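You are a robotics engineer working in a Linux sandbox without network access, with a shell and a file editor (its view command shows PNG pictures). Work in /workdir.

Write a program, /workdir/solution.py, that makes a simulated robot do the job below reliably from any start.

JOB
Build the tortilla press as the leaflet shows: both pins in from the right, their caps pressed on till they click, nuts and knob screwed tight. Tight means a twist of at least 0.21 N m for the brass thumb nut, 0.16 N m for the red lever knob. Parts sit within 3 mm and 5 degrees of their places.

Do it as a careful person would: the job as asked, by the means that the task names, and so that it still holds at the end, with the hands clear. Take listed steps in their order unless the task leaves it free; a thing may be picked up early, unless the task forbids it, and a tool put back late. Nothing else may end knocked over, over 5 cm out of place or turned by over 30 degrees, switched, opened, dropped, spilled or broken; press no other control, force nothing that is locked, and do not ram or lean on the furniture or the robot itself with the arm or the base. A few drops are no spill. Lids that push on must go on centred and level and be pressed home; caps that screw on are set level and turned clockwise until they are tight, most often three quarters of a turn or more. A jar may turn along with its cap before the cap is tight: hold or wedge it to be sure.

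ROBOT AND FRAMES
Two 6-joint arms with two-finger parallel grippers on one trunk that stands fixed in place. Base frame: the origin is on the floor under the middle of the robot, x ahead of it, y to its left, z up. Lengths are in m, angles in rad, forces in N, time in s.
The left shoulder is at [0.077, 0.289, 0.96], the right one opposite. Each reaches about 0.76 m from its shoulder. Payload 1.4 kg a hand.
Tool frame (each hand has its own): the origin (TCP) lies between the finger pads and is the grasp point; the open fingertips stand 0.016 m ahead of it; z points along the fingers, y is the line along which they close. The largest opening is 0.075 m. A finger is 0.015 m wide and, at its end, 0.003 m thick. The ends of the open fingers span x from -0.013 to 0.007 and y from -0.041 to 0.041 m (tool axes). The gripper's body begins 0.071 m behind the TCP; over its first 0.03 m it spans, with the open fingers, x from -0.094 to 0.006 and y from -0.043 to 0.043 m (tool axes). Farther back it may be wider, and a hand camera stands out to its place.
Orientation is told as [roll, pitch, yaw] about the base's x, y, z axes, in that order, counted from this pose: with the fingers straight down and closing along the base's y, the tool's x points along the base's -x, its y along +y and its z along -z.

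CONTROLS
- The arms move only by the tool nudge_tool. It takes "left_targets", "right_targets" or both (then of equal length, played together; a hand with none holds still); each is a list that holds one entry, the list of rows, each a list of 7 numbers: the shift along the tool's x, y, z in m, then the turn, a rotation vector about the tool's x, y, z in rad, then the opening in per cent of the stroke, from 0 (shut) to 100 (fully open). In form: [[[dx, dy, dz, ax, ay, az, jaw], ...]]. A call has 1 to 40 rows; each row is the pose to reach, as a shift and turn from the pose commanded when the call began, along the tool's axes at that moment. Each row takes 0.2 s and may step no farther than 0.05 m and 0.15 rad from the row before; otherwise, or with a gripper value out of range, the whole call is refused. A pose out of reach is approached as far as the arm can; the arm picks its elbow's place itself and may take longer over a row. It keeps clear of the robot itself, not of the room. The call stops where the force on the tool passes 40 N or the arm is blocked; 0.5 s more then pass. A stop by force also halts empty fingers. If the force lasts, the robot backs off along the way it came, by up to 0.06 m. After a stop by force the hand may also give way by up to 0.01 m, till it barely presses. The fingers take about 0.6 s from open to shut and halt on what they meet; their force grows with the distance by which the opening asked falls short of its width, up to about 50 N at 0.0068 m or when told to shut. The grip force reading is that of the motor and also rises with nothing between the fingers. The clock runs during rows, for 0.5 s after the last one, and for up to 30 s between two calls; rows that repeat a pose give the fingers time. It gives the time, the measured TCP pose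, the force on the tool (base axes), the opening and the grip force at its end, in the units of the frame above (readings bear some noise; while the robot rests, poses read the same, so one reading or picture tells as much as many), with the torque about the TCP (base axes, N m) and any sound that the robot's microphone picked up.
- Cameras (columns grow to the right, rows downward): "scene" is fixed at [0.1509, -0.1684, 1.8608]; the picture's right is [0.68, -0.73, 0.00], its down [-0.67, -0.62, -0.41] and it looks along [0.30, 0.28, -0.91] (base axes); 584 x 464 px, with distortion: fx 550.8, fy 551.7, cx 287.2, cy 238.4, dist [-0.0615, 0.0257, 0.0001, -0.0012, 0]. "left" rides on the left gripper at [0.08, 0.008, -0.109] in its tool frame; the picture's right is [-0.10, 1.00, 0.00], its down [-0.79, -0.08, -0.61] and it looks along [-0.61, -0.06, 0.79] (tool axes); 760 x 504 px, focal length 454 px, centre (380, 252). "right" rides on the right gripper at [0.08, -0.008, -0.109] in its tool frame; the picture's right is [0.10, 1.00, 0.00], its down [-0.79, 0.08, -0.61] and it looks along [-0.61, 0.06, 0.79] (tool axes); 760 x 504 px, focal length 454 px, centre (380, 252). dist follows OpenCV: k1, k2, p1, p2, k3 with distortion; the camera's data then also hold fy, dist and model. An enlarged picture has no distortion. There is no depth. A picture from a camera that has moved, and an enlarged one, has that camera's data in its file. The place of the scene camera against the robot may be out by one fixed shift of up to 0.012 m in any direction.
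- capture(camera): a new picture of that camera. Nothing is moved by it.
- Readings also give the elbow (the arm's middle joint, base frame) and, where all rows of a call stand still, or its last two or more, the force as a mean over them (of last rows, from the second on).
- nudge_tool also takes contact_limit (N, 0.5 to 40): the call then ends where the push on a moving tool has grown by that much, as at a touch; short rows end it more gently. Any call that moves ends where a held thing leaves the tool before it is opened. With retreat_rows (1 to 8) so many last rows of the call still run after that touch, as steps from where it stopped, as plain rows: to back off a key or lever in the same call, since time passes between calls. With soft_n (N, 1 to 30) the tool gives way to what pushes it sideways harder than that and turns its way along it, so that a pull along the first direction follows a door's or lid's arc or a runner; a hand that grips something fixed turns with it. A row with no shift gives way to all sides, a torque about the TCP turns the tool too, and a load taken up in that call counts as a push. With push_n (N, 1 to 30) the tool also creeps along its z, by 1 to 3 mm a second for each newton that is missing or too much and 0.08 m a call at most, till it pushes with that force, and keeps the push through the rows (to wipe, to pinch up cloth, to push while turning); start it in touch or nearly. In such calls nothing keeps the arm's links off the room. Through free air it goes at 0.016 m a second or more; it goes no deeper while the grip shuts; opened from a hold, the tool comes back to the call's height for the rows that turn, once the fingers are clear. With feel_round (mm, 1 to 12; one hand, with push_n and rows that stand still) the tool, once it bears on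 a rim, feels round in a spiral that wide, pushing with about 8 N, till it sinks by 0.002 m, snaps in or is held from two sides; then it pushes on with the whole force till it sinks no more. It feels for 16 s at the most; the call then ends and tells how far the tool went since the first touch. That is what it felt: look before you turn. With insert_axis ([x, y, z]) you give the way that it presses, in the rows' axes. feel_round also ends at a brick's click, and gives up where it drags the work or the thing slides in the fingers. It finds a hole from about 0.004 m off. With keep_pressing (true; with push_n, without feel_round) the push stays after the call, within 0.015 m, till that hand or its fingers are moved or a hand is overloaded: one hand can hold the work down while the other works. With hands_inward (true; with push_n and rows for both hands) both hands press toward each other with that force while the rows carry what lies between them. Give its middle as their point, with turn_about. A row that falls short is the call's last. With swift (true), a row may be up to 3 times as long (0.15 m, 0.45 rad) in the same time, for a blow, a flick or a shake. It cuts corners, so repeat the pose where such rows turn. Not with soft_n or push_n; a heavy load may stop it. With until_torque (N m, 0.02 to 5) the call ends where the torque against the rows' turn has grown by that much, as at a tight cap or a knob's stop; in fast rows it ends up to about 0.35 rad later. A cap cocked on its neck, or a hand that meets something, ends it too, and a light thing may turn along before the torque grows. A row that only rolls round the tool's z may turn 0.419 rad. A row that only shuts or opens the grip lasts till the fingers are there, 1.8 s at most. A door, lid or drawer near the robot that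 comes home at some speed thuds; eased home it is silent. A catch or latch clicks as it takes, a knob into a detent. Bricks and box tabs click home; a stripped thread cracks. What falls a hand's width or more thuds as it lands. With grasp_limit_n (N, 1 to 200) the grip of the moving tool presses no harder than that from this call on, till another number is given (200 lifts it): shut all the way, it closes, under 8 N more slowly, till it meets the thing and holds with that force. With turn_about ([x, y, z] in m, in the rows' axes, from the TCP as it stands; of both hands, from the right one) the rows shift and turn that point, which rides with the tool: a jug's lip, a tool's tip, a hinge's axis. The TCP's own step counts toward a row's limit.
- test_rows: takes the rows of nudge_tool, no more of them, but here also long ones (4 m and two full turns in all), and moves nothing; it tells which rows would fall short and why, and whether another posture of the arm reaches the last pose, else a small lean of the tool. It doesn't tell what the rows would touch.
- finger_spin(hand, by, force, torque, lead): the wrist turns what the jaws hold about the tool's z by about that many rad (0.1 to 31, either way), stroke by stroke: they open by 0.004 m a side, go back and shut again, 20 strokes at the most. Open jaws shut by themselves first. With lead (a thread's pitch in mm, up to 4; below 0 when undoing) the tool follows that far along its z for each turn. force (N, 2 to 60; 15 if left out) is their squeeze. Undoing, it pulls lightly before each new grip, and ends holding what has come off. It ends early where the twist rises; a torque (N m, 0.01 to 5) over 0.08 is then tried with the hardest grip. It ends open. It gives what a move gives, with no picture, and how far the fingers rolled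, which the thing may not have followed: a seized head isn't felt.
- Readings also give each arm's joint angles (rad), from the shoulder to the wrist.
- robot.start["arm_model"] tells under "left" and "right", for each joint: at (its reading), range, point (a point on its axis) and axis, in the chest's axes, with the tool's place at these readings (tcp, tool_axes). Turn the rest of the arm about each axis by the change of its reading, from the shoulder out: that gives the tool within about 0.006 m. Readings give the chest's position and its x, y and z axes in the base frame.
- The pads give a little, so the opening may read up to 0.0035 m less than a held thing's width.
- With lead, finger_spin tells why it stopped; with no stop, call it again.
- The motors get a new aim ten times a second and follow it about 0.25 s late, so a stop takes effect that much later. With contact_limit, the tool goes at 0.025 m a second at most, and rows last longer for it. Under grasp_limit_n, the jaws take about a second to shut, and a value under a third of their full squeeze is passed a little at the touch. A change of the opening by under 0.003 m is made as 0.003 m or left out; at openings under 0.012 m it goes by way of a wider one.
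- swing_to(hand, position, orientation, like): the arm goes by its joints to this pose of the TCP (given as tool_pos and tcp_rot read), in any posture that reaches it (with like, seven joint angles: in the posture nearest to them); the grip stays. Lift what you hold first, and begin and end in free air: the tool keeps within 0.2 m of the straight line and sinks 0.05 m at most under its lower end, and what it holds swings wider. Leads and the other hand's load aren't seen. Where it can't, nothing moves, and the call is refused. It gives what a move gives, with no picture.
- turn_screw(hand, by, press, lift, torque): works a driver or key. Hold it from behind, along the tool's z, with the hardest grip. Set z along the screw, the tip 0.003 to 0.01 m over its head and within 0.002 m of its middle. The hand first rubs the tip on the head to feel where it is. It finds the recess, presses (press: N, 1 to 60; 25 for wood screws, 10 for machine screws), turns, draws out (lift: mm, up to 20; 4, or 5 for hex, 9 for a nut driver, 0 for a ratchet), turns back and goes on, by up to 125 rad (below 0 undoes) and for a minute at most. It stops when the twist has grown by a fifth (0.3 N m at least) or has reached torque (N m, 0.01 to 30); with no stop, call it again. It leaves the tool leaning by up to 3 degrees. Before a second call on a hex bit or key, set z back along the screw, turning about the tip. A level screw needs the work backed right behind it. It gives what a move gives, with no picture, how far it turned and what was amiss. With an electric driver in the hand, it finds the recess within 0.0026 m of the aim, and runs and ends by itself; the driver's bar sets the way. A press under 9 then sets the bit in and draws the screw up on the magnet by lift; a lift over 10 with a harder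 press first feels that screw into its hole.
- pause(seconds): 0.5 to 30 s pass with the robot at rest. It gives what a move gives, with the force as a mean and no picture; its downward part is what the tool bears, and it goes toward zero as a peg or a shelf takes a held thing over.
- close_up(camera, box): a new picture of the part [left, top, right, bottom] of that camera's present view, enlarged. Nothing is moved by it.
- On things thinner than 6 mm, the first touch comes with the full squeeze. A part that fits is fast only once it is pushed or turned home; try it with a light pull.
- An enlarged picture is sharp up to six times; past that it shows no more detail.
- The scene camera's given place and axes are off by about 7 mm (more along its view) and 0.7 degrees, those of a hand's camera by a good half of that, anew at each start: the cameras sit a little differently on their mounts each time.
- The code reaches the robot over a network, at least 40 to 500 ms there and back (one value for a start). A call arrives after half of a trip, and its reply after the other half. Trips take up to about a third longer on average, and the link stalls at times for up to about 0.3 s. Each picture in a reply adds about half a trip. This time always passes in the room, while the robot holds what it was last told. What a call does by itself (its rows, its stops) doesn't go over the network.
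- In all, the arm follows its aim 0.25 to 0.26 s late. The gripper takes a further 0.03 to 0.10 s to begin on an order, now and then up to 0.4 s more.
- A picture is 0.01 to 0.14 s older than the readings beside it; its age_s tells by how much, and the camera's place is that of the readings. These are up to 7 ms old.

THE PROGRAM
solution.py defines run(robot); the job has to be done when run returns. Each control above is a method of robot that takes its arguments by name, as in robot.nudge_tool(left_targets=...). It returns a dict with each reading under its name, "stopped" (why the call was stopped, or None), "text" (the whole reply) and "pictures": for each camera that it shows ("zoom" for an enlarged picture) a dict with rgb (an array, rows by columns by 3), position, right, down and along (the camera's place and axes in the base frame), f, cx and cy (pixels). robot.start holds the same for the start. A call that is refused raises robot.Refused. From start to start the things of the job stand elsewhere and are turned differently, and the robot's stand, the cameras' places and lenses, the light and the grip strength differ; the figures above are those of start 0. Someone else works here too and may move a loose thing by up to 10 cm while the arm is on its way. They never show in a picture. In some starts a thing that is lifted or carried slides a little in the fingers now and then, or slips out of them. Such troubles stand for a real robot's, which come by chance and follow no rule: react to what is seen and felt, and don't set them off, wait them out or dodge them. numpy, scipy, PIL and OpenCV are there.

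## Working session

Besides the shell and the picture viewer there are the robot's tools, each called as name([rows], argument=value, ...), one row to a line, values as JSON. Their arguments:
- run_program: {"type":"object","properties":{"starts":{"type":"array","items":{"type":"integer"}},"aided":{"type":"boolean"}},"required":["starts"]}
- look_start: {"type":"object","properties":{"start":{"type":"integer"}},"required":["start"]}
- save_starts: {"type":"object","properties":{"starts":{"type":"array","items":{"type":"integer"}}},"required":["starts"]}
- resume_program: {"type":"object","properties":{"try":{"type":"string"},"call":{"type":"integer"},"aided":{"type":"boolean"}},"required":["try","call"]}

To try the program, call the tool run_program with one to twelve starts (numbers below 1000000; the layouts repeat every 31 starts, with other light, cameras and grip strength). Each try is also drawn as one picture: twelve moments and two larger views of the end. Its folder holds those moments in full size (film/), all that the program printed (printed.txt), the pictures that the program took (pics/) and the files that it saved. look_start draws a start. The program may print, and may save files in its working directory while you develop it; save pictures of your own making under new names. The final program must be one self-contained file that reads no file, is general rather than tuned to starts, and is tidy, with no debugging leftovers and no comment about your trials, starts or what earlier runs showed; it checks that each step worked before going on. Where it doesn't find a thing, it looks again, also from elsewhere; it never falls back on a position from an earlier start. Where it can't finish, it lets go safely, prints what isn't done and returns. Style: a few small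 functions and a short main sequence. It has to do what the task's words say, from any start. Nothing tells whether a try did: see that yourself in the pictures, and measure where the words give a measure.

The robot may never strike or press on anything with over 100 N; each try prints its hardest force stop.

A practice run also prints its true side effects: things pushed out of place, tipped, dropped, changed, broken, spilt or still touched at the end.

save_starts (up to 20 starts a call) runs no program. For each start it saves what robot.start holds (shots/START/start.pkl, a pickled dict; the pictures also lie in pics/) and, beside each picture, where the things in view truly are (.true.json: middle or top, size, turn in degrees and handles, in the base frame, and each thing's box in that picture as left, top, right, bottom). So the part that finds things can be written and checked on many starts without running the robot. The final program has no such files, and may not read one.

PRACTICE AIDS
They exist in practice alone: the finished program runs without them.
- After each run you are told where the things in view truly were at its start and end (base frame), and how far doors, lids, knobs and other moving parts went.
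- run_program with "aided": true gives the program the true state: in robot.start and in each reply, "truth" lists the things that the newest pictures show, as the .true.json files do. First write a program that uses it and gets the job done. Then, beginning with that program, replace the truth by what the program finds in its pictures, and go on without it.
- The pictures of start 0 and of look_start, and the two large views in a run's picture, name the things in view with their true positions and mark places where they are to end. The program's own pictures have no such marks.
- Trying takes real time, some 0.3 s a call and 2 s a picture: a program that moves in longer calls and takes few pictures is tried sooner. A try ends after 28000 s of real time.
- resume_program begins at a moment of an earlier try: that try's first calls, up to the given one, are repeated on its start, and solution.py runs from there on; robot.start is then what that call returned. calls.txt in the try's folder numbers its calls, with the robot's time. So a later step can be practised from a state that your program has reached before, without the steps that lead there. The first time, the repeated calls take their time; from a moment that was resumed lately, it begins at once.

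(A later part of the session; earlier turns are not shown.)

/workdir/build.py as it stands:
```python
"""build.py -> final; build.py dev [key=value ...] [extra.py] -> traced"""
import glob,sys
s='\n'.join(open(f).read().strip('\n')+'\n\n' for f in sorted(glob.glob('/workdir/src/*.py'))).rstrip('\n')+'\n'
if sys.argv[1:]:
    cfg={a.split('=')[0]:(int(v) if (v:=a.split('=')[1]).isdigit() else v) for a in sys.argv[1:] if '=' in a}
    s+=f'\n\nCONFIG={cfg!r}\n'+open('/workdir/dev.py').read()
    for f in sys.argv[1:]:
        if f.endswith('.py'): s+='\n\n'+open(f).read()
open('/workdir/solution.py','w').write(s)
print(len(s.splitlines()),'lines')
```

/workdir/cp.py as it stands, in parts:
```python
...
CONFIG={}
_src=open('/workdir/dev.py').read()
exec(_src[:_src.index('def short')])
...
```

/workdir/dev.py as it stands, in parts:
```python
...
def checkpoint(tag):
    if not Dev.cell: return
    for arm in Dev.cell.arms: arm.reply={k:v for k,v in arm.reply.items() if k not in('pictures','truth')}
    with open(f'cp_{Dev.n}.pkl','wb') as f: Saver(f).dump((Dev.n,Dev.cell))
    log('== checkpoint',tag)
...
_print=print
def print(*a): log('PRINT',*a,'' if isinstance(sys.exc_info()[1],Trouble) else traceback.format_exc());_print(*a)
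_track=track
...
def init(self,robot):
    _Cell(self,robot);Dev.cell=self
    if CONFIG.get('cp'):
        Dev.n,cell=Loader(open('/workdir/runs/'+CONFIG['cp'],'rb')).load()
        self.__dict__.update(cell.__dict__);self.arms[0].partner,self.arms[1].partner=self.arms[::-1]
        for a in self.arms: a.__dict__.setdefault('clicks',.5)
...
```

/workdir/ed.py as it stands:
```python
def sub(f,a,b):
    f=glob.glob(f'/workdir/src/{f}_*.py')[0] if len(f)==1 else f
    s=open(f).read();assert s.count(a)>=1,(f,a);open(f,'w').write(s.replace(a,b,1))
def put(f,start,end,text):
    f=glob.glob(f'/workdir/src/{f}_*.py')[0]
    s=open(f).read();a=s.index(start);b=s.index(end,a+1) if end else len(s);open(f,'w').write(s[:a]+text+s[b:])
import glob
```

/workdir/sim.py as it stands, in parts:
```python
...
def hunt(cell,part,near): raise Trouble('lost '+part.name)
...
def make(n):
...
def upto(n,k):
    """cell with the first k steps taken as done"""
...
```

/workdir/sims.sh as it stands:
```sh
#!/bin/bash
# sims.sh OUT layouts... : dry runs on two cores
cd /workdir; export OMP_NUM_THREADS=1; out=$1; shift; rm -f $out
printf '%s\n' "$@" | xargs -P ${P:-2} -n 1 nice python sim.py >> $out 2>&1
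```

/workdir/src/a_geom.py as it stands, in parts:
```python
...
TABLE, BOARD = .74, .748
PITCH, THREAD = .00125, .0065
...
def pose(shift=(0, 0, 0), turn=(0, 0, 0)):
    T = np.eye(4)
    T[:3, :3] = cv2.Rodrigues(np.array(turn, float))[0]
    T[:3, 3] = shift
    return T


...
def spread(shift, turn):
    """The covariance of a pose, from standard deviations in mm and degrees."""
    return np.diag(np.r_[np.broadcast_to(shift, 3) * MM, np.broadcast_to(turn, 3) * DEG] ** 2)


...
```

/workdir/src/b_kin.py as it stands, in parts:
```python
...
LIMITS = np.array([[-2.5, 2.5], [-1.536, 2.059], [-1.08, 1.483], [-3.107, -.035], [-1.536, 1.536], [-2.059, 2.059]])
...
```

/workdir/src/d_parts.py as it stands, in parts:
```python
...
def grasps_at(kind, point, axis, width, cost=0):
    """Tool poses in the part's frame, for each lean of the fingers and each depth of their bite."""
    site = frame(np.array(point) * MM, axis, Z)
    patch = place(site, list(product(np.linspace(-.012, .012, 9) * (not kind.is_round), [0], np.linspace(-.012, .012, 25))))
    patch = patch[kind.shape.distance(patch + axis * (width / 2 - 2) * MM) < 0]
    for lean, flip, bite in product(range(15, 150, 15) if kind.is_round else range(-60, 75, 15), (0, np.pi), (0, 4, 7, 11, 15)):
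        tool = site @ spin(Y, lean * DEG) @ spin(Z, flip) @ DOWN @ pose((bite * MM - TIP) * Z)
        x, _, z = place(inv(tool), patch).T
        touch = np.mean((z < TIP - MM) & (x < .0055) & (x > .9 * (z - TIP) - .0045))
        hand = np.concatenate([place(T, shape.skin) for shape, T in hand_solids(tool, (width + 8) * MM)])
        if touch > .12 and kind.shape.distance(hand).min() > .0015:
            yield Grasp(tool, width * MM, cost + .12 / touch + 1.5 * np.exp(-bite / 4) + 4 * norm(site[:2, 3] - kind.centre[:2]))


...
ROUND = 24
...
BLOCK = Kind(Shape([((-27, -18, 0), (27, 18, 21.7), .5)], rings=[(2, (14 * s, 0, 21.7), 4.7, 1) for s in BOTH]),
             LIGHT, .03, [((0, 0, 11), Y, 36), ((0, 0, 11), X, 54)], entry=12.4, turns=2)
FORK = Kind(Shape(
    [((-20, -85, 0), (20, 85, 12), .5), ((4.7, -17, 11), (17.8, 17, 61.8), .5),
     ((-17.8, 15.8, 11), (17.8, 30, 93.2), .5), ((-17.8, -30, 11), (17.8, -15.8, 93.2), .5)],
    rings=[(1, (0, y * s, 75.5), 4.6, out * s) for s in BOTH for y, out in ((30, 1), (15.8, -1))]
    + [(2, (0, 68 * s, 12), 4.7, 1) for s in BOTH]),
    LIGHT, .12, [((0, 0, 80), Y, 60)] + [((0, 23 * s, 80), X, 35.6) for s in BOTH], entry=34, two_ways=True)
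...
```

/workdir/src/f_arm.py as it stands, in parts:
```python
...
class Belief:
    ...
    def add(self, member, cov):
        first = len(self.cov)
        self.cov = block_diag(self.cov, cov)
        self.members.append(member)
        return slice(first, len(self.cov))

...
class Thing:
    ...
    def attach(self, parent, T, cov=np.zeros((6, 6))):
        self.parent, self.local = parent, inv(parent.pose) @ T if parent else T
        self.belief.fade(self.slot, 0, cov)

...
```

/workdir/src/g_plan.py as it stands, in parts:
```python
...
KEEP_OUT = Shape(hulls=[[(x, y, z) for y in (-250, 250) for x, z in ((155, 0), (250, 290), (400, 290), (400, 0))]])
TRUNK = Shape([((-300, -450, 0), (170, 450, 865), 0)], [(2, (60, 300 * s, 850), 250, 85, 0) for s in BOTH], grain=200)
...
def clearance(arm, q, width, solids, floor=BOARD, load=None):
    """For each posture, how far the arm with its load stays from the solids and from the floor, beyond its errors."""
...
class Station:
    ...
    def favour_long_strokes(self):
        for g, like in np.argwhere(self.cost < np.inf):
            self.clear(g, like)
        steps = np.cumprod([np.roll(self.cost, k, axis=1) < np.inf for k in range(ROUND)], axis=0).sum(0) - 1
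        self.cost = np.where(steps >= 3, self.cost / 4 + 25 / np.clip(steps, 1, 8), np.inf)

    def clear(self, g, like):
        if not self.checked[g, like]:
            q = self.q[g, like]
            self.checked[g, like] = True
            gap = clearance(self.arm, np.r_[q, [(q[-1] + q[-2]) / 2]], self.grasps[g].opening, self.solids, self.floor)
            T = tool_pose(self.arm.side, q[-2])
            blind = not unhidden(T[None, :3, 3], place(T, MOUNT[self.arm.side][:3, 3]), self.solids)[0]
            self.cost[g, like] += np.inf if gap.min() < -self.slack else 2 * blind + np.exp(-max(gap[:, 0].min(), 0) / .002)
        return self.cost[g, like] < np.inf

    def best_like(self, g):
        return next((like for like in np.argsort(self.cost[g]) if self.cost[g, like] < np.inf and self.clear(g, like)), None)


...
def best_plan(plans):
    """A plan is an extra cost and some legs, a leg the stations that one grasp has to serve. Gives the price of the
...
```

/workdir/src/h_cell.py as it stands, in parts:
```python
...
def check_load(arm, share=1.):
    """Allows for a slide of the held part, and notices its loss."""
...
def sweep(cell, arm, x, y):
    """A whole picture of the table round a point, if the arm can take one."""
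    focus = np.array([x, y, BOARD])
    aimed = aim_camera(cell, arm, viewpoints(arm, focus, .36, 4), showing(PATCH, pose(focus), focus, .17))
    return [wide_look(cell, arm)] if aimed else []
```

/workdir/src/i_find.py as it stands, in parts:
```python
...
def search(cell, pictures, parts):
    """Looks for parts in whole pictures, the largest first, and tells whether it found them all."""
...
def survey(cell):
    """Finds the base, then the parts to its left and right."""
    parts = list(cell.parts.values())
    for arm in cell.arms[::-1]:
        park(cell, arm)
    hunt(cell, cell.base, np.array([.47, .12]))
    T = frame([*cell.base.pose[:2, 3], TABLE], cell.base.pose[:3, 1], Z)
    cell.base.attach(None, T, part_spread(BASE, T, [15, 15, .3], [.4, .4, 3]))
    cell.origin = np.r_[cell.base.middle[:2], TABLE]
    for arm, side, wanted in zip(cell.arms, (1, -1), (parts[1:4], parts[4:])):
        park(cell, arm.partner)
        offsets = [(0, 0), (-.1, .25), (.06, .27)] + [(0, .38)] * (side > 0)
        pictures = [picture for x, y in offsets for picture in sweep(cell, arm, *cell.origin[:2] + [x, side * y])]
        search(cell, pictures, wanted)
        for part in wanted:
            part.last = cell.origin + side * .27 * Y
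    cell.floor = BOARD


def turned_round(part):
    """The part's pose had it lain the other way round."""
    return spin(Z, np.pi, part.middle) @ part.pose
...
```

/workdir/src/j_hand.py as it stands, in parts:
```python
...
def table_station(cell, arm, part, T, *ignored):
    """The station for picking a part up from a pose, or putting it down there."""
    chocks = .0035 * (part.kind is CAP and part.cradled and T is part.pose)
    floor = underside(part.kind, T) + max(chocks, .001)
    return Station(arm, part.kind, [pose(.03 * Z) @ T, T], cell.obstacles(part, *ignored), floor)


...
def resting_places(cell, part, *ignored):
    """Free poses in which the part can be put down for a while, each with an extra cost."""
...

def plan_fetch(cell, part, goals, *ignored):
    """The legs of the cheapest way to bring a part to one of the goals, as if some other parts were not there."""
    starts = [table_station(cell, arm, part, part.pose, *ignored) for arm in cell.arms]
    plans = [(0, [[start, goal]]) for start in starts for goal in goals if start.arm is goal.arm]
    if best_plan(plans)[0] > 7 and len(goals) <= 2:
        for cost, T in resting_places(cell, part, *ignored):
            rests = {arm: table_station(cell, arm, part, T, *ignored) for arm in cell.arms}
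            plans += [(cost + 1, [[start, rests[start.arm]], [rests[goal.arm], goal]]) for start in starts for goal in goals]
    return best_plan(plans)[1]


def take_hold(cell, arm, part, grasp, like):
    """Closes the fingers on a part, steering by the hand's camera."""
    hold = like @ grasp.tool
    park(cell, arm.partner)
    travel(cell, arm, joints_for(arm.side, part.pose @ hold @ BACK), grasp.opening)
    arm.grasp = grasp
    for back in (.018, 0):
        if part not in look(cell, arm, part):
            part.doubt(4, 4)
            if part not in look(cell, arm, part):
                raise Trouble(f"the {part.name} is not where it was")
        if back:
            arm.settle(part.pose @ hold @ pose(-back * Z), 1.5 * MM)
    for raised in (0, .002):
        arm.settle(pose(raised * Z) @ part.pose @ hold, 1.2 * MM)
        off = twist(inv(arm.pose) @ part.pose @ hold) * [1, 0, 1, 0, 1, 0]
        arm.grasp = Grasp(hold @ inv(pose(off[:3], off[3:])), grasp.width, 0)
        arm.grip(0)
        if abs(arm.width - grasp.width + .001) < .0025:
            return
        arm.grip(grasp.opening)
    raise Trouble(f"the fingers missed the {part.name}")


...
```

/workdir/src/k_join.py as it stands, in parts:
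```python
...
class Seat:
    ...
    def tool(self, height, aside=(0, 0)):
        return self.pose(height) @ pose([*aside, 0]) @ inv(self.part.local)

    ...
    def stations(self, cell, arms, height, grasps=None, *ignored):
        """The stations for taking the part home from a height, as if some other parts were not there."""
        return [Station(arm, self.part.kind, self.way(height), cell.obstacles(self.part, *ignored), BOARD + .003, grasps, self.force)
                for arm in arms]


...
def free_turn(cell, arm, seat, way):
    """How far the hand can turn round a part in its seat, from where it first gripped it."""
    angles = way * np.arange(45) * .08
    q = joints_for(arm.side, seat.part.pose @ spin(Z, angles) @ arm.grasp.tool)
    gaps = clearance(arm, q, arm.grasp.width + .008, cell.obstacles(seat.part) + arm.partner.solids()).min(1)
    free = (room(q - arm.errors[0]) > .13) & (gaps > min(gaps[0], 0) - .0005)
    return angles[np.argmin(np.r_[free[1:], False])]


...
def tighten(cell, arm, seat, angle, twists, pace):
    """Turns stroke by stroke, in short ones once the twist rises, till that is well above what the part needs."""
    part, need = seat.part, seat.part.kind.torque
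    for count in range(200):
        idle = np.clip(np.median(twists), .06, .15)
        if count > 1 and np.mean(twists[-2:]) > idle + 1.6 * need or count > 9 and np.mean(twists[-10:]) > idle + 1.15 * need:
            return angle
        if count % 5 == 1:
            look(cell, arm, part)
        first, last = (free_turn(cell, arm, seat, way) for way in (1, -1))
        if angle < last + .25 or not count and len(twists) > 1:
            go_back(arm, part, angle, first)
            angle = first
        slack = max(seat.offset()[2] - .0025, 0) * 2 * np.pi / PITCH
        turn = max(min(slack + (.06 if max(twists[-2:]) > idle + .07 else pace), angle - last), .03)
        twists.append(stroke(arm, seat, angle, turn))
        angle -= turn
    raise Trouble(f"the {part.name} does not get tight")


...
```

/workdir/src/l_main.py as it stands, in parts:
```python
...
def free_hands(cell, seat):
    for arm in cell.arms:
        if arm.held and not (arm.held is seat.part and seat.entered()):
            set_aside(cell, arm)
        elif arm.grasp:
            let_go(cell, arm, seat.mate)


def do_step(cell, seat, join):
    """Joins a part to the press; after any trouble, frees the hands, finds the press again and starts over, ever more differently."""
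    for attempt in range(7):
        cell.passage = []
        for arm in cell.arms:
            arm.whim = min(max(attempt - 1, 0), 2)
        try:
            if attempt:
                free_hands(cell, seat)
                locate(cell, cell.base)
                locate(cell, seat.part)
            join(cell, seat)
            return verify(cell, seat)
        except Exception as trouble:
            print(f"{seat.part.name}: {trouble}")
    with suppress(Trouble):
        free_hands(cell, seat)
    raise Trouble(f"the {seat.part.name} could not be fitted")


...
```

```bash
cd /workdir && cat > /tmp/e1.py <<'EOF'
import sys;sys.path.insert(0,'/workdir')
from ed import *
sub('l','''    for arm in cell.arms:
        if arm.held and not''','''    for arm in cell.arms:
        with suppress(Trouble):
            check_load(arm)
        if arm.held and not''')
sub('l','range(7)','range(9)')
sub('/workdir/dev.py',"traceback.format_exc());_print(*a)","traceback.format_exc());_print(*a);checkpoint('trouble')")
sub('i','''        pictures = [picture for x, y in offsets for picture in sweep(cell, arm, *cell.origin[:2] + [x, side * y])]
        search(cell, pictures, wanted)
        for part in wanted:
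            part.last = cell.origin + side * .27 * Y
''','''        pictures = [picture for x, y in offsets for picture in sweep(cell, arm, *cell.origin[:2] + [x, side * y])]
        search(cell, pictures, wanted)
        for part in wanted:
            part.last = cell.origin + side * .27 * Y
    for part in parts:
        if not part.known:
            with suppress(Trouble):
                hunt(cell, part, part.last)
''')
EOF
python /tmp/e1.py;  (timeout 570 ./sims.sh /tmp/s1 1 8 7 15 12 13 14 11; cat /tmp/s1); grep -n -B6 -A12 "left the\|slipped" runs/028_start3/trace.txt | cut -c1-200 | head -60
```

```text
8 FAIL cpu62 t863 pate:L15 >15@-3,-195,34 pate:L15 =15~0.3 | lpin:L33 >32@23,-189,15 lpin:L2 =0~0.6 lpin:L15 | fcap:L30 >33@41,52,61 fcap:R45 =45~0.4 lpin:L15 =45~0.4 brace15 | bock:L15 =15~0.2 | 
   !!fork: no grasp brings the fork to its place 
   !!fork: no grasp brings the fork to its place 
   !!fork: no grasp brings the fork to its place 
   !!fork: no grasp brings the fork to its place 
   !!fork: no grasp brings the fork to its place 
   !!fork: no grasp brings the fork to its place 
   !!fork: no grasp brings the fork to its place 
   !!fork: no grasp brings the fork to its place 
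   !!fork: no grasp brings the fork to its place 
   !!Stopped: the fork could not be fitted. Not done: fork, first nut, second nut, lever, short pin, second cap, knob
1 OK cpu105 t1899 pate:L0 >0@1,-236,34 pate:L0 =0~0.3 | lpin:R0 >2@63,39,59 lpin:L2 =15~0.5 lpin:L15 | fcap:R0 >0@40,53,61 fcap:R15 =15~0.3 lpin:L45 =15~0.3 brace45 | bock:L15 =15~0.2 | fork:R45 >45@-13,53,99 fork:L30 =30~0.2 | fnut:R45 =45~0.2 fnut:R45 sw1.6 | snut:L30 =30~0.3 snut:L45 sw1.6 | lver:L15 >15@40,-242,27 lver:L15 =15~0.3 | spin:L30 >34@17,-243,15 spin:L4 =60~0.5 | scap:R30 =64~0.4 spin:L61 =64~0.4 brace61 | knob:R35 =60~0.3 knob:L15 sw3.8 |
7 FAIL cpu122 t1778 pate:L30 =30~0.3 | fork:R60 >60@-57,-1,117 lpin:R30 =52~0.5 lpin:R60 | fork:L30 >30@-62,179,55 fcap:R30 >41@-107,-30,39 fcap:L15 =33~0.5 lpin:R60 =33~0.5 brace60 | bock:L30 =30~0.2 | fork:L15 =15~0.2 | fnut:L30 =30~0.2 fnut:L45 sw1.8 | snut:R30 =30~0.2 snut:R45 sw2.1 | lver:L30 =30~0.3 | spin:R45 =47~0.4 | scap:R30 >33@-160,-242,17 scap:L15 =15~0.3 spin:R75 =15~0.3 brace75 | knob:R20 >20@-158,-241,25 knob:L25 =75~0.3 
   !!knob: no grasp brings the knob to its place 
   !!knob: no grasp brings the knob to its place 
   !!knob: no grasp brings the knob to its place 
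   !!knob: no grasp brings the knob to its place 
   !!knob: no grasp brings the knob to its place 
   !!knob: no grasp brings the knob to its place 
   !!knob: no grasp brings the knob to its place 
   !!knob: no grasp brings the knob to its place 
   !!knob: no grasp brings the knob to its place 
   !!Stopped: the knob could not be fitted. Not done: knob
15 OK cpu118 t1923 pate:L30 =30~0.4 | fork:R45 >45@-41,-0,117 lpin:R15 =33~0.6 lpin:R47 | fcap:R30 >30@-109,0,39 fcap:L45 =47~0.4 lpin:R47 =47~0.4 brace47 | fork:L30 >30@14,195,55 bock:L30 =30~0.2 | fork:L15 =15~0.2 | fnut:L30 =30~0.2 fnut:L45 sw2.2 | snut:R30 =30~0.2 snut:R45 sw2.2 | lver:L0 >0@-15,455,25 lver:L30 =30~0.3 | spin:R45 =45~0.3 | scap:R0 >15@-146,-122,17 scap:L15 =21~0.3 spin:R77 =21~0.3 brace77 | knob:R5 >5@-141,-345,24 knob:R35 =60~0.3 knob:L45 sw1.2 |
12 OK cpu143 t1892 pate:L15 =15~0.4 | fork:R30 >30@-40,-1,117 lpin:R15 =21~0.6 lpin:R45 | fork:L30 >30@-2,198,55 fcap:R0 >15@-108,-29,39 fcap:L15 =21~0.3 lpin:R45 =21~0.3 brace45 | bock:L0 =0~0.2 | fork:L15 =15~0.2 | fnut:L15 =15~0.4 fnut:L30 sw1.4 | snut:R15 =15~0.3 snut:R30 sw1.7 | lver:L15 =15~0.3 | spin:R45 =47~0.3 | scap:R0 >0@-112,-199,17 scap:L30 =30~0.3 spin:R76 =30~0.3 brace76 | knob:R36 =75~0.3 knob:L45 sw2.5 |
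13 OK cpu116 t1885 pate:L30 =30~0.4 | fork:R45 >45@-56,-1,117 lpin:R30 =52~0.5 lpin:R52 | fork:L30 >30@-97,33,117 fcap:R30 >30@-45,-51,61 fcap:L0 =15~0.5 lpin:R52 =15~0.5 brace52 | bock:L15 =15~0.2 | fork:L30 =30~0.2 | fnut:L30 =30~0.2 fnut:L15 sw1.6 | snut:R30 =30~0.2 snut:R45 sw2.3 | lver:L30 =30~0.3 | spin:R45 =45~0.3 | scap:R0 >0@-131,-252,17 scap:L30 =33~0.4 spin:R76 =33~0.4 brace76 | knob:R20 =75~0.3 knob:L45 sw1.6 |
14 OK cpu105 t1784 pate:L15 =15~0.4 | fork:R30 >30@-41,-0,117 lpin:R15 =33~0.5 lpin:R47 | fcap:L30 =30~0.4 lpin:R47 =30~0.4 brace47 | bock:L15 >15@19,230,19 bock:L0 =0~0.2 | fork:L15 =15~0.2 | fnut:L30 =30~0.3 fnut:L30 sw1.8 | snut:R30 =30~0.3 snut:L15 sw2.5 | lver:L15 =15~0.3 | spin:R45 =45~0.3 | scap:L30 =30~0.3 spin:R75 =30~0.3 brace75 | knob:R18 >10@-172,-334,24 knob:R35 =60~0.3 knob:L45 sw2.6 |
11 OK cpu110 t1863 pate:L30 =30~0.4 | fork:L45 >45@-41,-0,117 lpin:R30 =52~0.6 lpin:R60 | fcap:L30 =33~0.4 lpin:R60 =33~0.4 brace60 | fork:L30 >30@46,183,55 bock:L15 =15~0.2 | fork:L15 =15~0.2 | fnut:R0 >15@-171,-181,12 fnut:L45 =45~0.3 fnut:L15 sw1.7 | snut:R30 =30~0.3 snut:R45 sw2.2 | lver:L30 =30~0.3 | spin:R45 =47~0.4 | scap:R30 >33@-133,-253,17 scap:L15 =15~0.3 spin:R75 =15~0.3 brace75 | knob:R25 =75~0.3 knob:L45 sw2.1 |
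976- 473  990.7      . nudge l 5  w26.9 g54.2 F[0.4, -0.6, -2.3] T[0.0, -0.01, 0.01] 
977- 473  990.7    < fetch station(left)  cpu 5
978- 473  990.7    > carry station(left)
979- 474  990.7     see l base n23 sh0.76 m0.67 [ 0.5 -0.0  0.4] [-0.0 -0.1 -0.0] err[-4.5  3.8 -0.8] true tilt 0 yaw -97.0
980- 474  990.7     see l fork n37 sh0.80 m0.68 [ 0.2 -0.1  0.2] [-0.0 -0.0  0.1] err[-4.5  2.7 -0.2] true tilt 0 yaw -97.0
981- 474  990.7     see l first nut n82 sh0.76 m0.62 [ 0.1 -0.2  0.6] [-0.1 -0.2  0.0] err[-2.6  1.8  1.8] true tilt 0 yaw 32.0
982: 475  993.3     . nudge l 26  w0.0 g39.5 F[0.5, 1.1, -0.4] T[-0.05, 0.0, -0.02] STOP stopped in row 5 (left hand): the held thing left the tool; the commanded pose is now the measured one stopped 
983- 475  993.3    < carry TROUBLE the left arm was stopped
984- 475  993.3   < place_part TROUBLE the left arm was stopped
985- 475  993.3  < screw_on TROUBLE the left arm was stopped
986- 475  993.3  PRINT first nut: the left arm was stopped
987- 475  993.3  > free_hands seat of first nut
988- 475  993.3   > set_aside left
989- 475  993.3    > park right
990- 475  993.3    > put_down station(left)
991- 475  993.3     > carry station(left)
992- 476  993.3      see l long pin n32 sh0.74 m0.53 [-0.0  0.3 -0.7] [-0.1  0.1 -0.0] err[-3.3  6.2 -0.7] true tilt 90 yaw 173.0
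993- 476  993.3      NOT l first nut n67 sh0.20 m0.01 [-0.1  0.1 -0.0] [-0.0 -0.1 -0.0] err[10.4 -5.5 88.9] true tilt 90 yaw 103.0
994: 476  993.3     < carry TROUBLE the first nut slipped out of the fingers
995: 476  993.3    < put_down TROUBLE the first nut slipped out of the fingers
996: 476  993.3   < set_aside TROUBLE the first nut slipped out of the fingers
997: 476  993.3  < free_hands TROUBLE the first nut slipped out of the fingers
998: 476  993.3  PRINT first nut: the first nut slipped out of the fingers
999- 476  993.3  > free_hands seat of first nut
1000- 476  993.3  > locate base
1001- 476  993.3   > inspect base
1002- 476  993.3    > park right
1003- 477  996.1    . swing l   w0.0 g39.4 F[-0.2, -0.1, 0.7] T[0.02, -0.03, 0.01] 
1004- 478 1000.0    . nudge l 15  w0.0 g39.7 F[0.59, -0.6, -0.16] T[0.0, 0.0, 0.02] 
1005- 479 1000.0    see l base n530 sh0.75 m0.57 [ 0.9  0.3 -0.1] [-0.0 -0.1  0.1] err[-4.5  3.9 -0.8] true tilt 0 yaw -97.0
1006- 480 1006.5    . nudge l 24  w0.0 g39.5 F[-0.37, 0.02, 0.24] T[-0.02, 0.03, 0.01] 
1007- 481 1006.5    see l base n436 sh0.74 m0.61 [ 0.9  0.5 -0.0] [ 0.1 -0.1 -0.1] err[-4.4  3.9 -0.8] true tilt 0 yaw -97.0
1008- 481 1006.5   < inspect True  cpu 1
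1009- 481 1006.5  > locate first nut
1010- 481 1006.5   > hunt first nut
```

```bash
cd /workdir && cat > /tmp/d1.py <<'EOF'
import sys;sys.path.insert(0,'/workdir')
from sim import *
np.set_printoptions(precision=3,suppress=True,linewidth=200)
def feas(s,kind): return [(round(np.degrees(np.arctan2(-s.grasps[g].tool[0,2]-s.grasps[g].tool[1,2],-s.grasps[g].tool[2,2]))),int(np.sign(s.grasps[g].tool[0,1]+s.grasps[g].tool[1,1])),round(s.grasps[g].width*1e3)) for g in range(len(s.grasps)) if s.best_like(g) is not None]
cell,seat=upto(8,4)
fork=seat.part
print(cell.base.pose[:3,3],np.degrees(np.arctan2(*cell.base.pose[1::-1,0])),fork.pose[:3,3],np.degrees(np.arctan2(*fork.pose[1::-1,0])))
for s in seat.stations(cell,cell.arms,seat.entry+.02): print('goal',s.arm.side,sorted(set(feas(s,FORK))))
for a in cell.arms: print('start',a.side,sorted(set(feas(table_station(cell,a,fork,fork.pose),FORK))))
cell,seat=upto(7,10)
k=seat.part;k.attach(seat.mate,seat.pose(THREAD),spread(1,1))
print(seat.pose()[:3,3])
for s in seat.stations(cell,cell.arms,THREAD):
    for g,like in np.argwhere(s.cost<np.inf): s.clear(g,like)
    for g in range(len(s.grasps)):
        if (s.cost[g]<np.inf).any(): print(s.arm.side,round(np.degrees(np.arccos(-s.grasps[g].tool[2,2]))),np.sign(s.grasps[g].tool[1,1]),''.join('#' if c<np.inf else '.' for c in s.cost[g]))
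EOF
OMP_NUM_THREADS=1 python /tmp/d1.py | uniq; grep -h -B3 "left the tool" runs/*/trace.txt | cut -c1-150 | grep -v " see " | head -20
```

```text
[0.508 0.184 0.74 ] -175.00000000000003 [ 0.605 -0.07   0.748] 0.0
goal left [(30, -1, 60), (45, -1, 60)]
goal right []
start left [(-60, 1, 60)]
start right [(-60, 1, 60), (-45, 1, 60)]
[0.687 0.13  0.857]
left 45 -1.0 ..........###...........
left 45 -1.0 ...........#............
left 60 -1.0 ........###...#.........
left 60 -1.0 ........###.............
left 75 -1.0 ........###...#.........
 483 1079.2  PRINT first nut: the fingers have lost the first nut
 483 1079.2  > free_hands seat of first nut
 483 1079.2   > let_go left base
 484 1080.5    . nudge l 2  w0.0 g43.4 F[0.9, -0.7, 1.9] T[0.05, -0.04, 0.01] STOP stopped in row 2 (left hand): the held thing left the tool; the com
--
 656 1546.1    . nudge l 9 {'grasp_limit_n': 12.454379562043796} w27.4 g10.8 F[-1.01, -1.66, 0.93] T[0.02, 0.01, 0.2] 
 656 1546.1   < stroke [2.4,0.2001] offset [-0.3 -0.5  2.3] turn [ 0.1 -0.0 -0.0] cpu 0
 656 1546.1   > stroke left seat of second nut 15.57
 657 1555.8    . nudge l 40 {'grasp_limit_n': 15.567974452554745} w0.0 g42.6 F[0.6, -0.1, 1.1] T[0.0, -0.02, -0.01] STOP stopped in row 34 (left hand)
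--
 676 1600.1     . nudge l 4 {'grasp_limit_n': 9.963503649635037} w27.6 g12.4 F[0.79, -0.05, 1.23] T[-0.14, 0.02, 0.04] 
 676 1600.1   < regrasp left offset [-0.3 -0.5  0.7] turn [ 0.2 -0.1 -0.0] cpu 2
 676 1600.1   > stroke left seat of second nut 9.964
 677 1607.0    . nudge l 29 {'grasp_limit_n': 9.963503649635037} w18.6 g5.1 F[-3.0, -2.2, 6.3] T[-0.05, 0.03, 0.09] STOP stopped in row 27 (left hand)
--
 726 1760.3    . nudge l 9 {'grasp_limit_n': 19.45996806569343} w23.0 g15.2 F[-11.79, -3.71, 15.76] T[0.03, 0.05, 0.2] 
 726 1760.3   < stroke [2.4,0.2001] offset [ 0.0  0.0 -0.0] turn [-0.0 -0.0  0.0] cpu 0
 726 1760.3   > stroke left seat of second nut 24.32
 727 1770.4    . nudge l 40 {'grasp_limit_n': 24.32496008211679} w4.8 g0.0 F[1.7, -2.4, -0.9] T[0.13, 0.09, 0.08] STOP stopped in row 40 (left hand): 
--
```

```bash
cd /workdir && cat > /tmp/d1.py <<'EOF'
import sys;sys.path.insert(0,'/workdir')
from sim import *
np.set_printoptions(precision=3,suppress=True,linewidth=200)
cell,seat=upto(7,10)
k=seat.part;k.attach(seat.mate,seat.pose(THREAD),spread(1,1))
print(cell.base.pose[:3,3],np.degrees(np.arctan2(*cell.base.pose[1::-1,0])))
names={id(p.kind.shape):p.name for p in cell.parts.values()};names[id(KEEP_OUT)]='K';names[id(TRUNK)]='T'
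for s in seat.stations(cell,cell.arms,THREAD):
    seen=set()
    for g in range(len(s.grasps)):
        key=(round(np.degrees(np.arccos(-s.grasps[g].tool[2,2]))),np.sign(s.grasps[g].tool[1,1]))
        if key in seen: continue
        seen.add(key);out=[]
        for like in range(24):
            q=s.q[g,like];m=np.minimum(q-LIMITS[:,0],LIMITS[:,1]-q).min(0)
            if m.min()<.12: out.append(f'J{m.argmin()+1}   '[:5] if m.min()>-.3 else '.    ');continue
            gaps=[(clearance(s.arm,q,s.grasps[g].opening,[sol])[:,0].min(),names.get(id(sol[0]),'c')) for sol in s.solids]
            gp,n=min(gaps);out.append(f'{n[0]}{gp*1e3:+3.0f} '[:5])
        if any(o[0]!='.' for o in out): print(s.arm.side[0],key[0],int(key[1]),''.join(out[4:20]))
EOF
OMP_NUM_THREADS=1 python /tmp/d1.py
```

```text
[0.569 0.13  0.74 ] 0.0
l 15 1 J3   J3   J3   J3   J3   .    .    .    .    .    J3   J3   J3   J3   J3   J3   
l 15 -1 J3   J3   J3   J3   J3   J3   J3   J3   J3   J3   J3   J3   J3   J3   J3   J4   
l 30 1 J4   J3   J3   J3   J3   .    .    .    .    .    J3   J3   J3   J3   J4   .    
l 30 -1 .    J3   J3   J3   J3   J3   J3   J3   J3   J3   J3   J3   J3   J3   .    .    
l 45 1 .    J3   J3   J3   J6   .    .    .    .    .    J6   J3   J3   J4   .    .    
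l 45 -1 .    J4   J3   J3   J3   J3   l+20 l+20 l+20 J3   J3   J3   J3   J4   .    .    
l 60 1 .    .    J3   J3   .    .    .    .    .    .    .    J3   J3   .    .    .    
l 60 -1 .    .    J3   J3   l+19 l+20 l+17 l-13 l-13 l-13 l+17 J3   J3   .    .    .    
l 75 1 .    .    J3   J6   .    .    .    .    .    .    .    J6   J3   .    .    .    
l 75 -1 .    .    J3   J3   p+15 p+15 b+12 l-16 l-24 l-16 b+12 J3   J3   .    .    .    
l 90 -1 .    .    .    s-15 p-13 p-17 p-18 p-22 p-22 p-22 p-18 p-17 .    .    .    .    
l 105 -1 .    .    .    J3   .    .    .    .    .    .    .    J3   .    .    .    .    
r 15 1 J4   J3   J3   J3   J3   J3   J3   J3   .    .    .    .    .    .    J3   J3   
r 15 -1 .    .    J3   J3   J3   J3   J3   J3   J3   J3   J3   J3   J3   J3   J3   J3   
r 30 1 .    .    .    J4   J3   J3   J3   J3   .    .    .    .    .    .    J3   J3   
r 30 -1 .    .    .    J4   J3   J3   J3   J3   J3   J3   J3   J3   J3   J3   J3   J3   
r 45 1 .    .    .    .    J4   J3   J3   J3   .    .    .    .    .    .    J3   J3   
r 45 -1 .    .    .    .    J4   J3   J3   J3   J3   J3   J3   J3   J3   J3   J3   J3   
r 60 1 .    .    .    .    .    J3   J3   .    .    .    .    .    .    .    J3   J3   
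r 60 -1 .    .    .    .    .    J3   J3   J3   J3   J3   J3   J3   J3   J3   J3   J3   
r 75 1 .    .    .    .    .    J3   J3   .    .    .    .    .    .    .    .    J3   
r 75 -1 .    .    .    .    .    J3   J3   J3   J3   J3   J3   J3   J3   J3   J3   J3   
r 90 -1 .    .    .    .    .    .    J3   J3   J3   p-22 p-18 p-17 J3   J3   J3   J3   
r 105 -1 .    .    .    .    .    .    J3   J3   J3   J3   b-28 b-28 J3   J3   J3   .    
r 120 -1 .    .    .    .    .    .    .    J3   J3   J3   J3   J3   J3   J3   .    .    
r 135 -1 .    .    .    .    .    .    .    .    .    J3   J3   J3   .    .    .    .    
```

```bash
cd /workdir && cat > /tmp/e1.py <<'EOF'
import sys;sys.path.insert(0,'/workdir')
from ed import *
sub('d','''    for lean, flip, bite in product(range(15, 150, 15) if kind.is_round else range(-60, 75, 15), (0, np.pi), (0, 4, 7, 11, 15)):''',
'''    leans = [*range(15, 150, 15), *[37, 52, 67] * (kind.torque > 0)] if kind.is_round else range(-60, 75, 15)
    for lean, flip, bite in product(leans, (0, np.pi), (0, 4, 7, 11, 15)):''')
sub('g','np.where(steps >= 3,','np.where(steps >= 2,')
put('j','def plan_fetch(','def take_hold(','''def plan_fetch(cell, part, goals, *ignored):
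    """The legs of the cheapest way to bring a part to a goal, by up to two resting places, as if some parts were not there."""
    def both_arms(T):
        return [table_station(cell, arm, part, T, *ignored) for arm in cell.arms]

    def legs(starts, ends):
        return [[start, end] for start in starts for end in ends if start.arm is end.arm]

    starts = both_arms(part.pose)
    plans = [(0, [leg]) for leg in legs(starts, goals)]
    if best_plan(plans)[0] > 7 and len(goals) <= 2:
        rests = [(cost + 1, both_arms(T)) for cost, T in resting_places(cell, part, *ignored)]
        plans += [(cost, [first, last]) for cost, rest in rests for first in legs(starts, rest) for last in legs(rest, goals)]
        if not best_plan(plans)[1]:
            outs = [(cost, rest, leg) for cost, rest in rests for leg in legs(starts, rest) if best_plan([(0, [leg])])[1]]
            ins = [(cost, rest, leg) for cost, rest in rests for leg in legs(rest, goals) if best_plan([(0, [leg])])[1]]
            plans = [(a + b, [first, middle, last]) for (a, out, first), (b, back, last) in product(outs[:40], ins[:40])
                     for middle in legs(out, back)]
    return best_plan(plans)[1]


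''')
EOF
python /tmp/e1.py; cat > /tmp/d3.py <<'EOF'
import sys;sys.path.insert(0,'/workdir')
from sim import *
print([(s,*np.round(make(s).base.pose[:2,3],2).tolist(),round(np.degrees(np.arctan2(*make(s).base.pose[1::-1,0])))) for s in range(16)])
cell,seat=upto(7,10)
k=seat.part;k.attach(seat.mate,seat.pose(THREAD),spread(1,1))
for p in cell.parts.values(): p.cradled=False
cell.cradles=[]
for x in (.53,.55,.57,.59):
    row=[]
    for y in (-.02,.03,.08,.13,.18,.23):
        cell.base.local=pose([x,y,.74]);cell.origin=np.r_[cell.base.middle[:2],TABLE]
        best=0
        for s in seat.stations(cell,cell.arms,THREAD):
            for g,like in np.argwhere(s.cost<np.inf): s.clear(g,like)
            best=max(best,np.cumprod([np.roll(s.cost,k,axis=1)<np.inf for k in range(ROUND)],axis=0).sum(0).max())
        row.append(int(best))
    print(x,row)
EOF
export OMP_NUM_THREADS=1; python /tmp/d3.py & python sim.py 8; wait
```

```text
[(0, 0.54, 0.13, -1), (1, 0.45, 0.06, 179), (2, 0.57, 0.03, -1), (3, 0.47, 0.06, -7), (4, 0.46, 0.12, -4), (5, 0.43, 0.22, 4), (6, 0.54, 0.17, -1), (7, 0.57, 0.13, 0), (8, 0.51, 0.18, -175), (9, 0.52, 0.16, 0), (10, 0.43, 0.2, 3), (11, 0.5, 0.19, 1), (12, 0.41, 0.04, 0), (13, 0.51, 0.15, -3), (14, 0.42, 0.13, 2), (15, 0.5, 0.02, 2)]
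0.53 [5, 5, 6, 7, 7, 8]
0.55 [4, 4, 5, 5, 6, 6]
0.57 [3, 3, 4, 5, 5, 6]
0.59 [3, 3, 3, 3, 4, 4]
8 FAIL cpu95 t859 pate:L15 >15@-3,-195,34 pate:L15 =15~0.3 | lpin:L33 >32@23,-189,15 lpin:L2 =0~0.6 lpin:L15 | fcap:L30 >33@41,52,61 fcap:R45 =45~0.4 lpin:L15 =45~0.4 brace15 | bock:L15 =15~0.2 | fork:L60 >60@-5,-223,55 fork:L30 >30@31,-263,55 fork:L45 =45~0.2 | fnut:L45 =45~0.3 
   !!first nut: no grasp brings the first nut to its place 
   !!first nut: no grasp brings the first nut to its place 
   !!first nut: no grasp brings the first nut to its place 
   !!first nut: no grasp brings the first nut to its place 
   !!first nut: no grasp brings the first nut to its place 
   !!first nut: no grasp brings the first nut to its place 
   !!first nut: no grasp brings the first nut to its place 
   !!first nut: no grasp brings the first nut to its place 
   !!first nut: no grasp brings the first nut to its place 
   !!Stopped: the first nut could not be fitted. Not done: first nut, second nut, lever, short pin, second cap, knob
```

```bash
cd /workdir && cat > /tmp/d1.py <<'EOF'
import sys;sys.path.insert(0,'/workdir')
from sim import *
np.set_printoptions(precision=3,suppress=True,linewidth=200)
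cell,seat=upto(8,int(sys.argv[1]))
k=seat.part;k.attach(seat.mate,seat.pose(THREAD),spread(1,1))
print(seat.pose()[:3,3])
names={id(p.kind.shape):p.name for p in cell.parts.values()};names[id(KEEP_OUT)]='K';names[id(TRUNK)]='T';names[id(BLOCK.shape)]='o'
for s in seat.stations(cell,cell.arms,THREAD):
    seen=set()
    for g in range(len(s.grasps)):
        key=(round(np.degrees(np.arccos(-s.grasps[g].tool[2,2]))),np.sign(s.grasps[g].tool[1,1]))
        if key in seen: continue
        seen.add(key);out=[]
        for like in range(24):
            q=s.q[g,like];m=np.minimum(q-LIMITS[:,0],LIMITS[:,1]-q).min(0)
            if m.min()<.12: out.append('.    ');continue
            gaps=[(clearance(s.arm,q,s.grasps[g].opening,[sol])[:,0].min(),names.get(id(sol[0]),'c')) for sol in s.solids]
            gp,n=min(gaps);out.append(f'{n[0]}{gp*1e3:+3.0f} '[:5])
        if any(o[0]!='.' for o in out): print(s.arm.side[0],key[0],int(key[1]),''.join(out[12:]+out[:12]).replace('.    ','.'))
EOF
OMP_NUM_THREADS=1 python /tmp/d1.py 5;OMP_NUM_THREADS=1 python /tmp/d1.py 6
```

```text
[0.624 0.126 0.783]
l 30 -1 .........f-11 f-11 f -8 f -4 ...........
l 45 -1 .......f-12 f-11 p-14 o-23 o-23 f -3 p +1 p +8 .........
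l 60 -1 .......p-21 p-23 p-23 p-23 p-23 p-23 b-14 c +3 .........
l 75 -1 .......b-27 b-27 b-27 b-27 b-27 b-27 b-18 s-11 .........
l 90 -1 .......b-26 b-28 ....p-11 s-15 .........
l 37 -1 ........f-12 o-14 o-18 o-18 f -4 f +0 ..........
l 52 -1 .......p-16 p-16 p-16 p-23 o-22 p-16 p-10 p +7 .........
l 67 -1 .......b-26 b-26 b-27 b-27 b-27 b-27 s-19 s -3 .........
r 60 -1 .............b-14 c +3 c -5 ........
r 75 -1 ............b-27 b-18 s-11 c-14 c -0 .......
r 90 -1 ............b-28 p-11 s-15 c-13 p -4 .......
r 105 -1 ............b-29 ...........
r 67 -1 ............b-27 s-19 s -3 c-16 c -6 .......
[0.612 0.262 0.783]
l 30 1 .......p +4 ........f-11 .......
l 30 -1 ........f +1 f +1 f -0 f -1 f -4 f-10 f-11 f-11 ........
l 45 1 .......p +1 ........p-20 .......
l 45 -1 .......p +5 p +5 p +6 f +6 p +1 f -1 o-22 o-23 o-15 f-11 .......
l 60 1 .......p +1 ........b-25 .......
l 60 -1 .......p +3 p +4 p +5 p +6 b-14 p-23 p-23 p-23 p-23 p-23 .......
l 75 1 .......l -8 ................
l 75 -1 .......p +1 p +1 p +1 p +1 b-18 b-27 b-27 b-27 b-27 b-27 .......
l 90 -1 ........p -4 ......b-28 ........
l 37 1 .......p +2 ........p-17 .......
l 37 -1 .......p +6 p +6 f +4 f +3 f +0 f -4 o-18 o-18 o-14 ........
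l 52 1 .......p +1 ........p-21 .......
l 52 -1 .......p +4 p +4 p +6 p +7 p -9 p-16 p-23 o-23 p-17 p-16 .......
l 67 1 .......p +0 ................
l 67 -1 .......p +3 p +3 p +3 p +3 b-16 b-26 b-27 b-27 b-27 b-27 .......
```

```bash
cd /workdir && cat > /tmp/e1.py <<'EOF'
import sys;sys.path.insert(0,'/workdir')
from ed import *
put('g','        steps = np.cumprod(','    def clear(','''        steps = np.cumprod([np.roll(self.cost, k, axis=1) < np.inf for k in range(ROUND)], axis=0).sum(0)
        self.cost = self.cost / 4 + 25 / np.clip(steps - .7, .3, 8)

''')
sub('k','for count in range(200):','for count in range(400):')
sub('k','if angle < last + .25 or','if angle < last + min(.25, (first - last) / 2) or')
sub('k','''    angles = way * np.arange(45) * .08''','''    angles = way * np.arange(72) * .05''')
EOF
python /tmp/e1.py; (timeout 570 ./sims.sh /tmp/s1 8 7; cat /tmp/s1)
```

```text
8 OK cpu108 t2244 pate:L15 >15@-3,-195,34 pate:L15 =15~0.3 | lpin:L33 >32@23,-189,15 lpin:L2 =0~0.6 lpin:L15 | fcap:L30 >33@41,52,61 fcap:R45 =45~0.4 lpin:L15 =45~0.4 brace15 | bock:L15 =15~0.2 | fork:L60 >60@-5,-223,55 fork:L30 >30@31,-263,55 fork:L45 =45~0.2 | fnut:L45 =45~0.3 fnut:L52 sw0.4 | snut:L45 =45~0.3 snut:L52 sw1.1 | lver:L15 >15@68,-300,27 lver:L15 =15~0.3 | spin:L21 =47~0.5 | scap:R15 =61~0.5 spin:L64 =61~0.4 brace64 | knob:L32 =67~0.4 knob:L15 sw3.8 |
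7 OK cpu138 t1931 pate:L30 =30~0.3 | fork:R60 >60@-57,-1,117 lpin:R30 =52~0.5 lpin:R60 | fork:L30 >30@-62,179,55 fcap:R30 >41@-107,-30,39 fcap:L15 =33~0.5 lpin:R60 =33~0.5 brace60 | bock:L30 =30~0.2 | fork:L15 =15~0.2 | fnut:L30 =30~0.2 fnut:L52 sw1.9 | snut:R30 =30~0.2 snut:R45 sw2.0 | lver:L30 =30~0.3 | spin:R45 =47~0.4 | scap:R30 >33@-160,-242,17 scap:L15 =15~0.3 spin:R76 =15~0.3 brace76 | knob:R20 >20@-158,-241,25 knob:L32 =67~0.3 knob:L52 sw1.2 |
```

```bash
cd /workdir && python build.py dev && python -c "import solution" && cp -r src /tmp/src_029
```

```text
2051 lines
```

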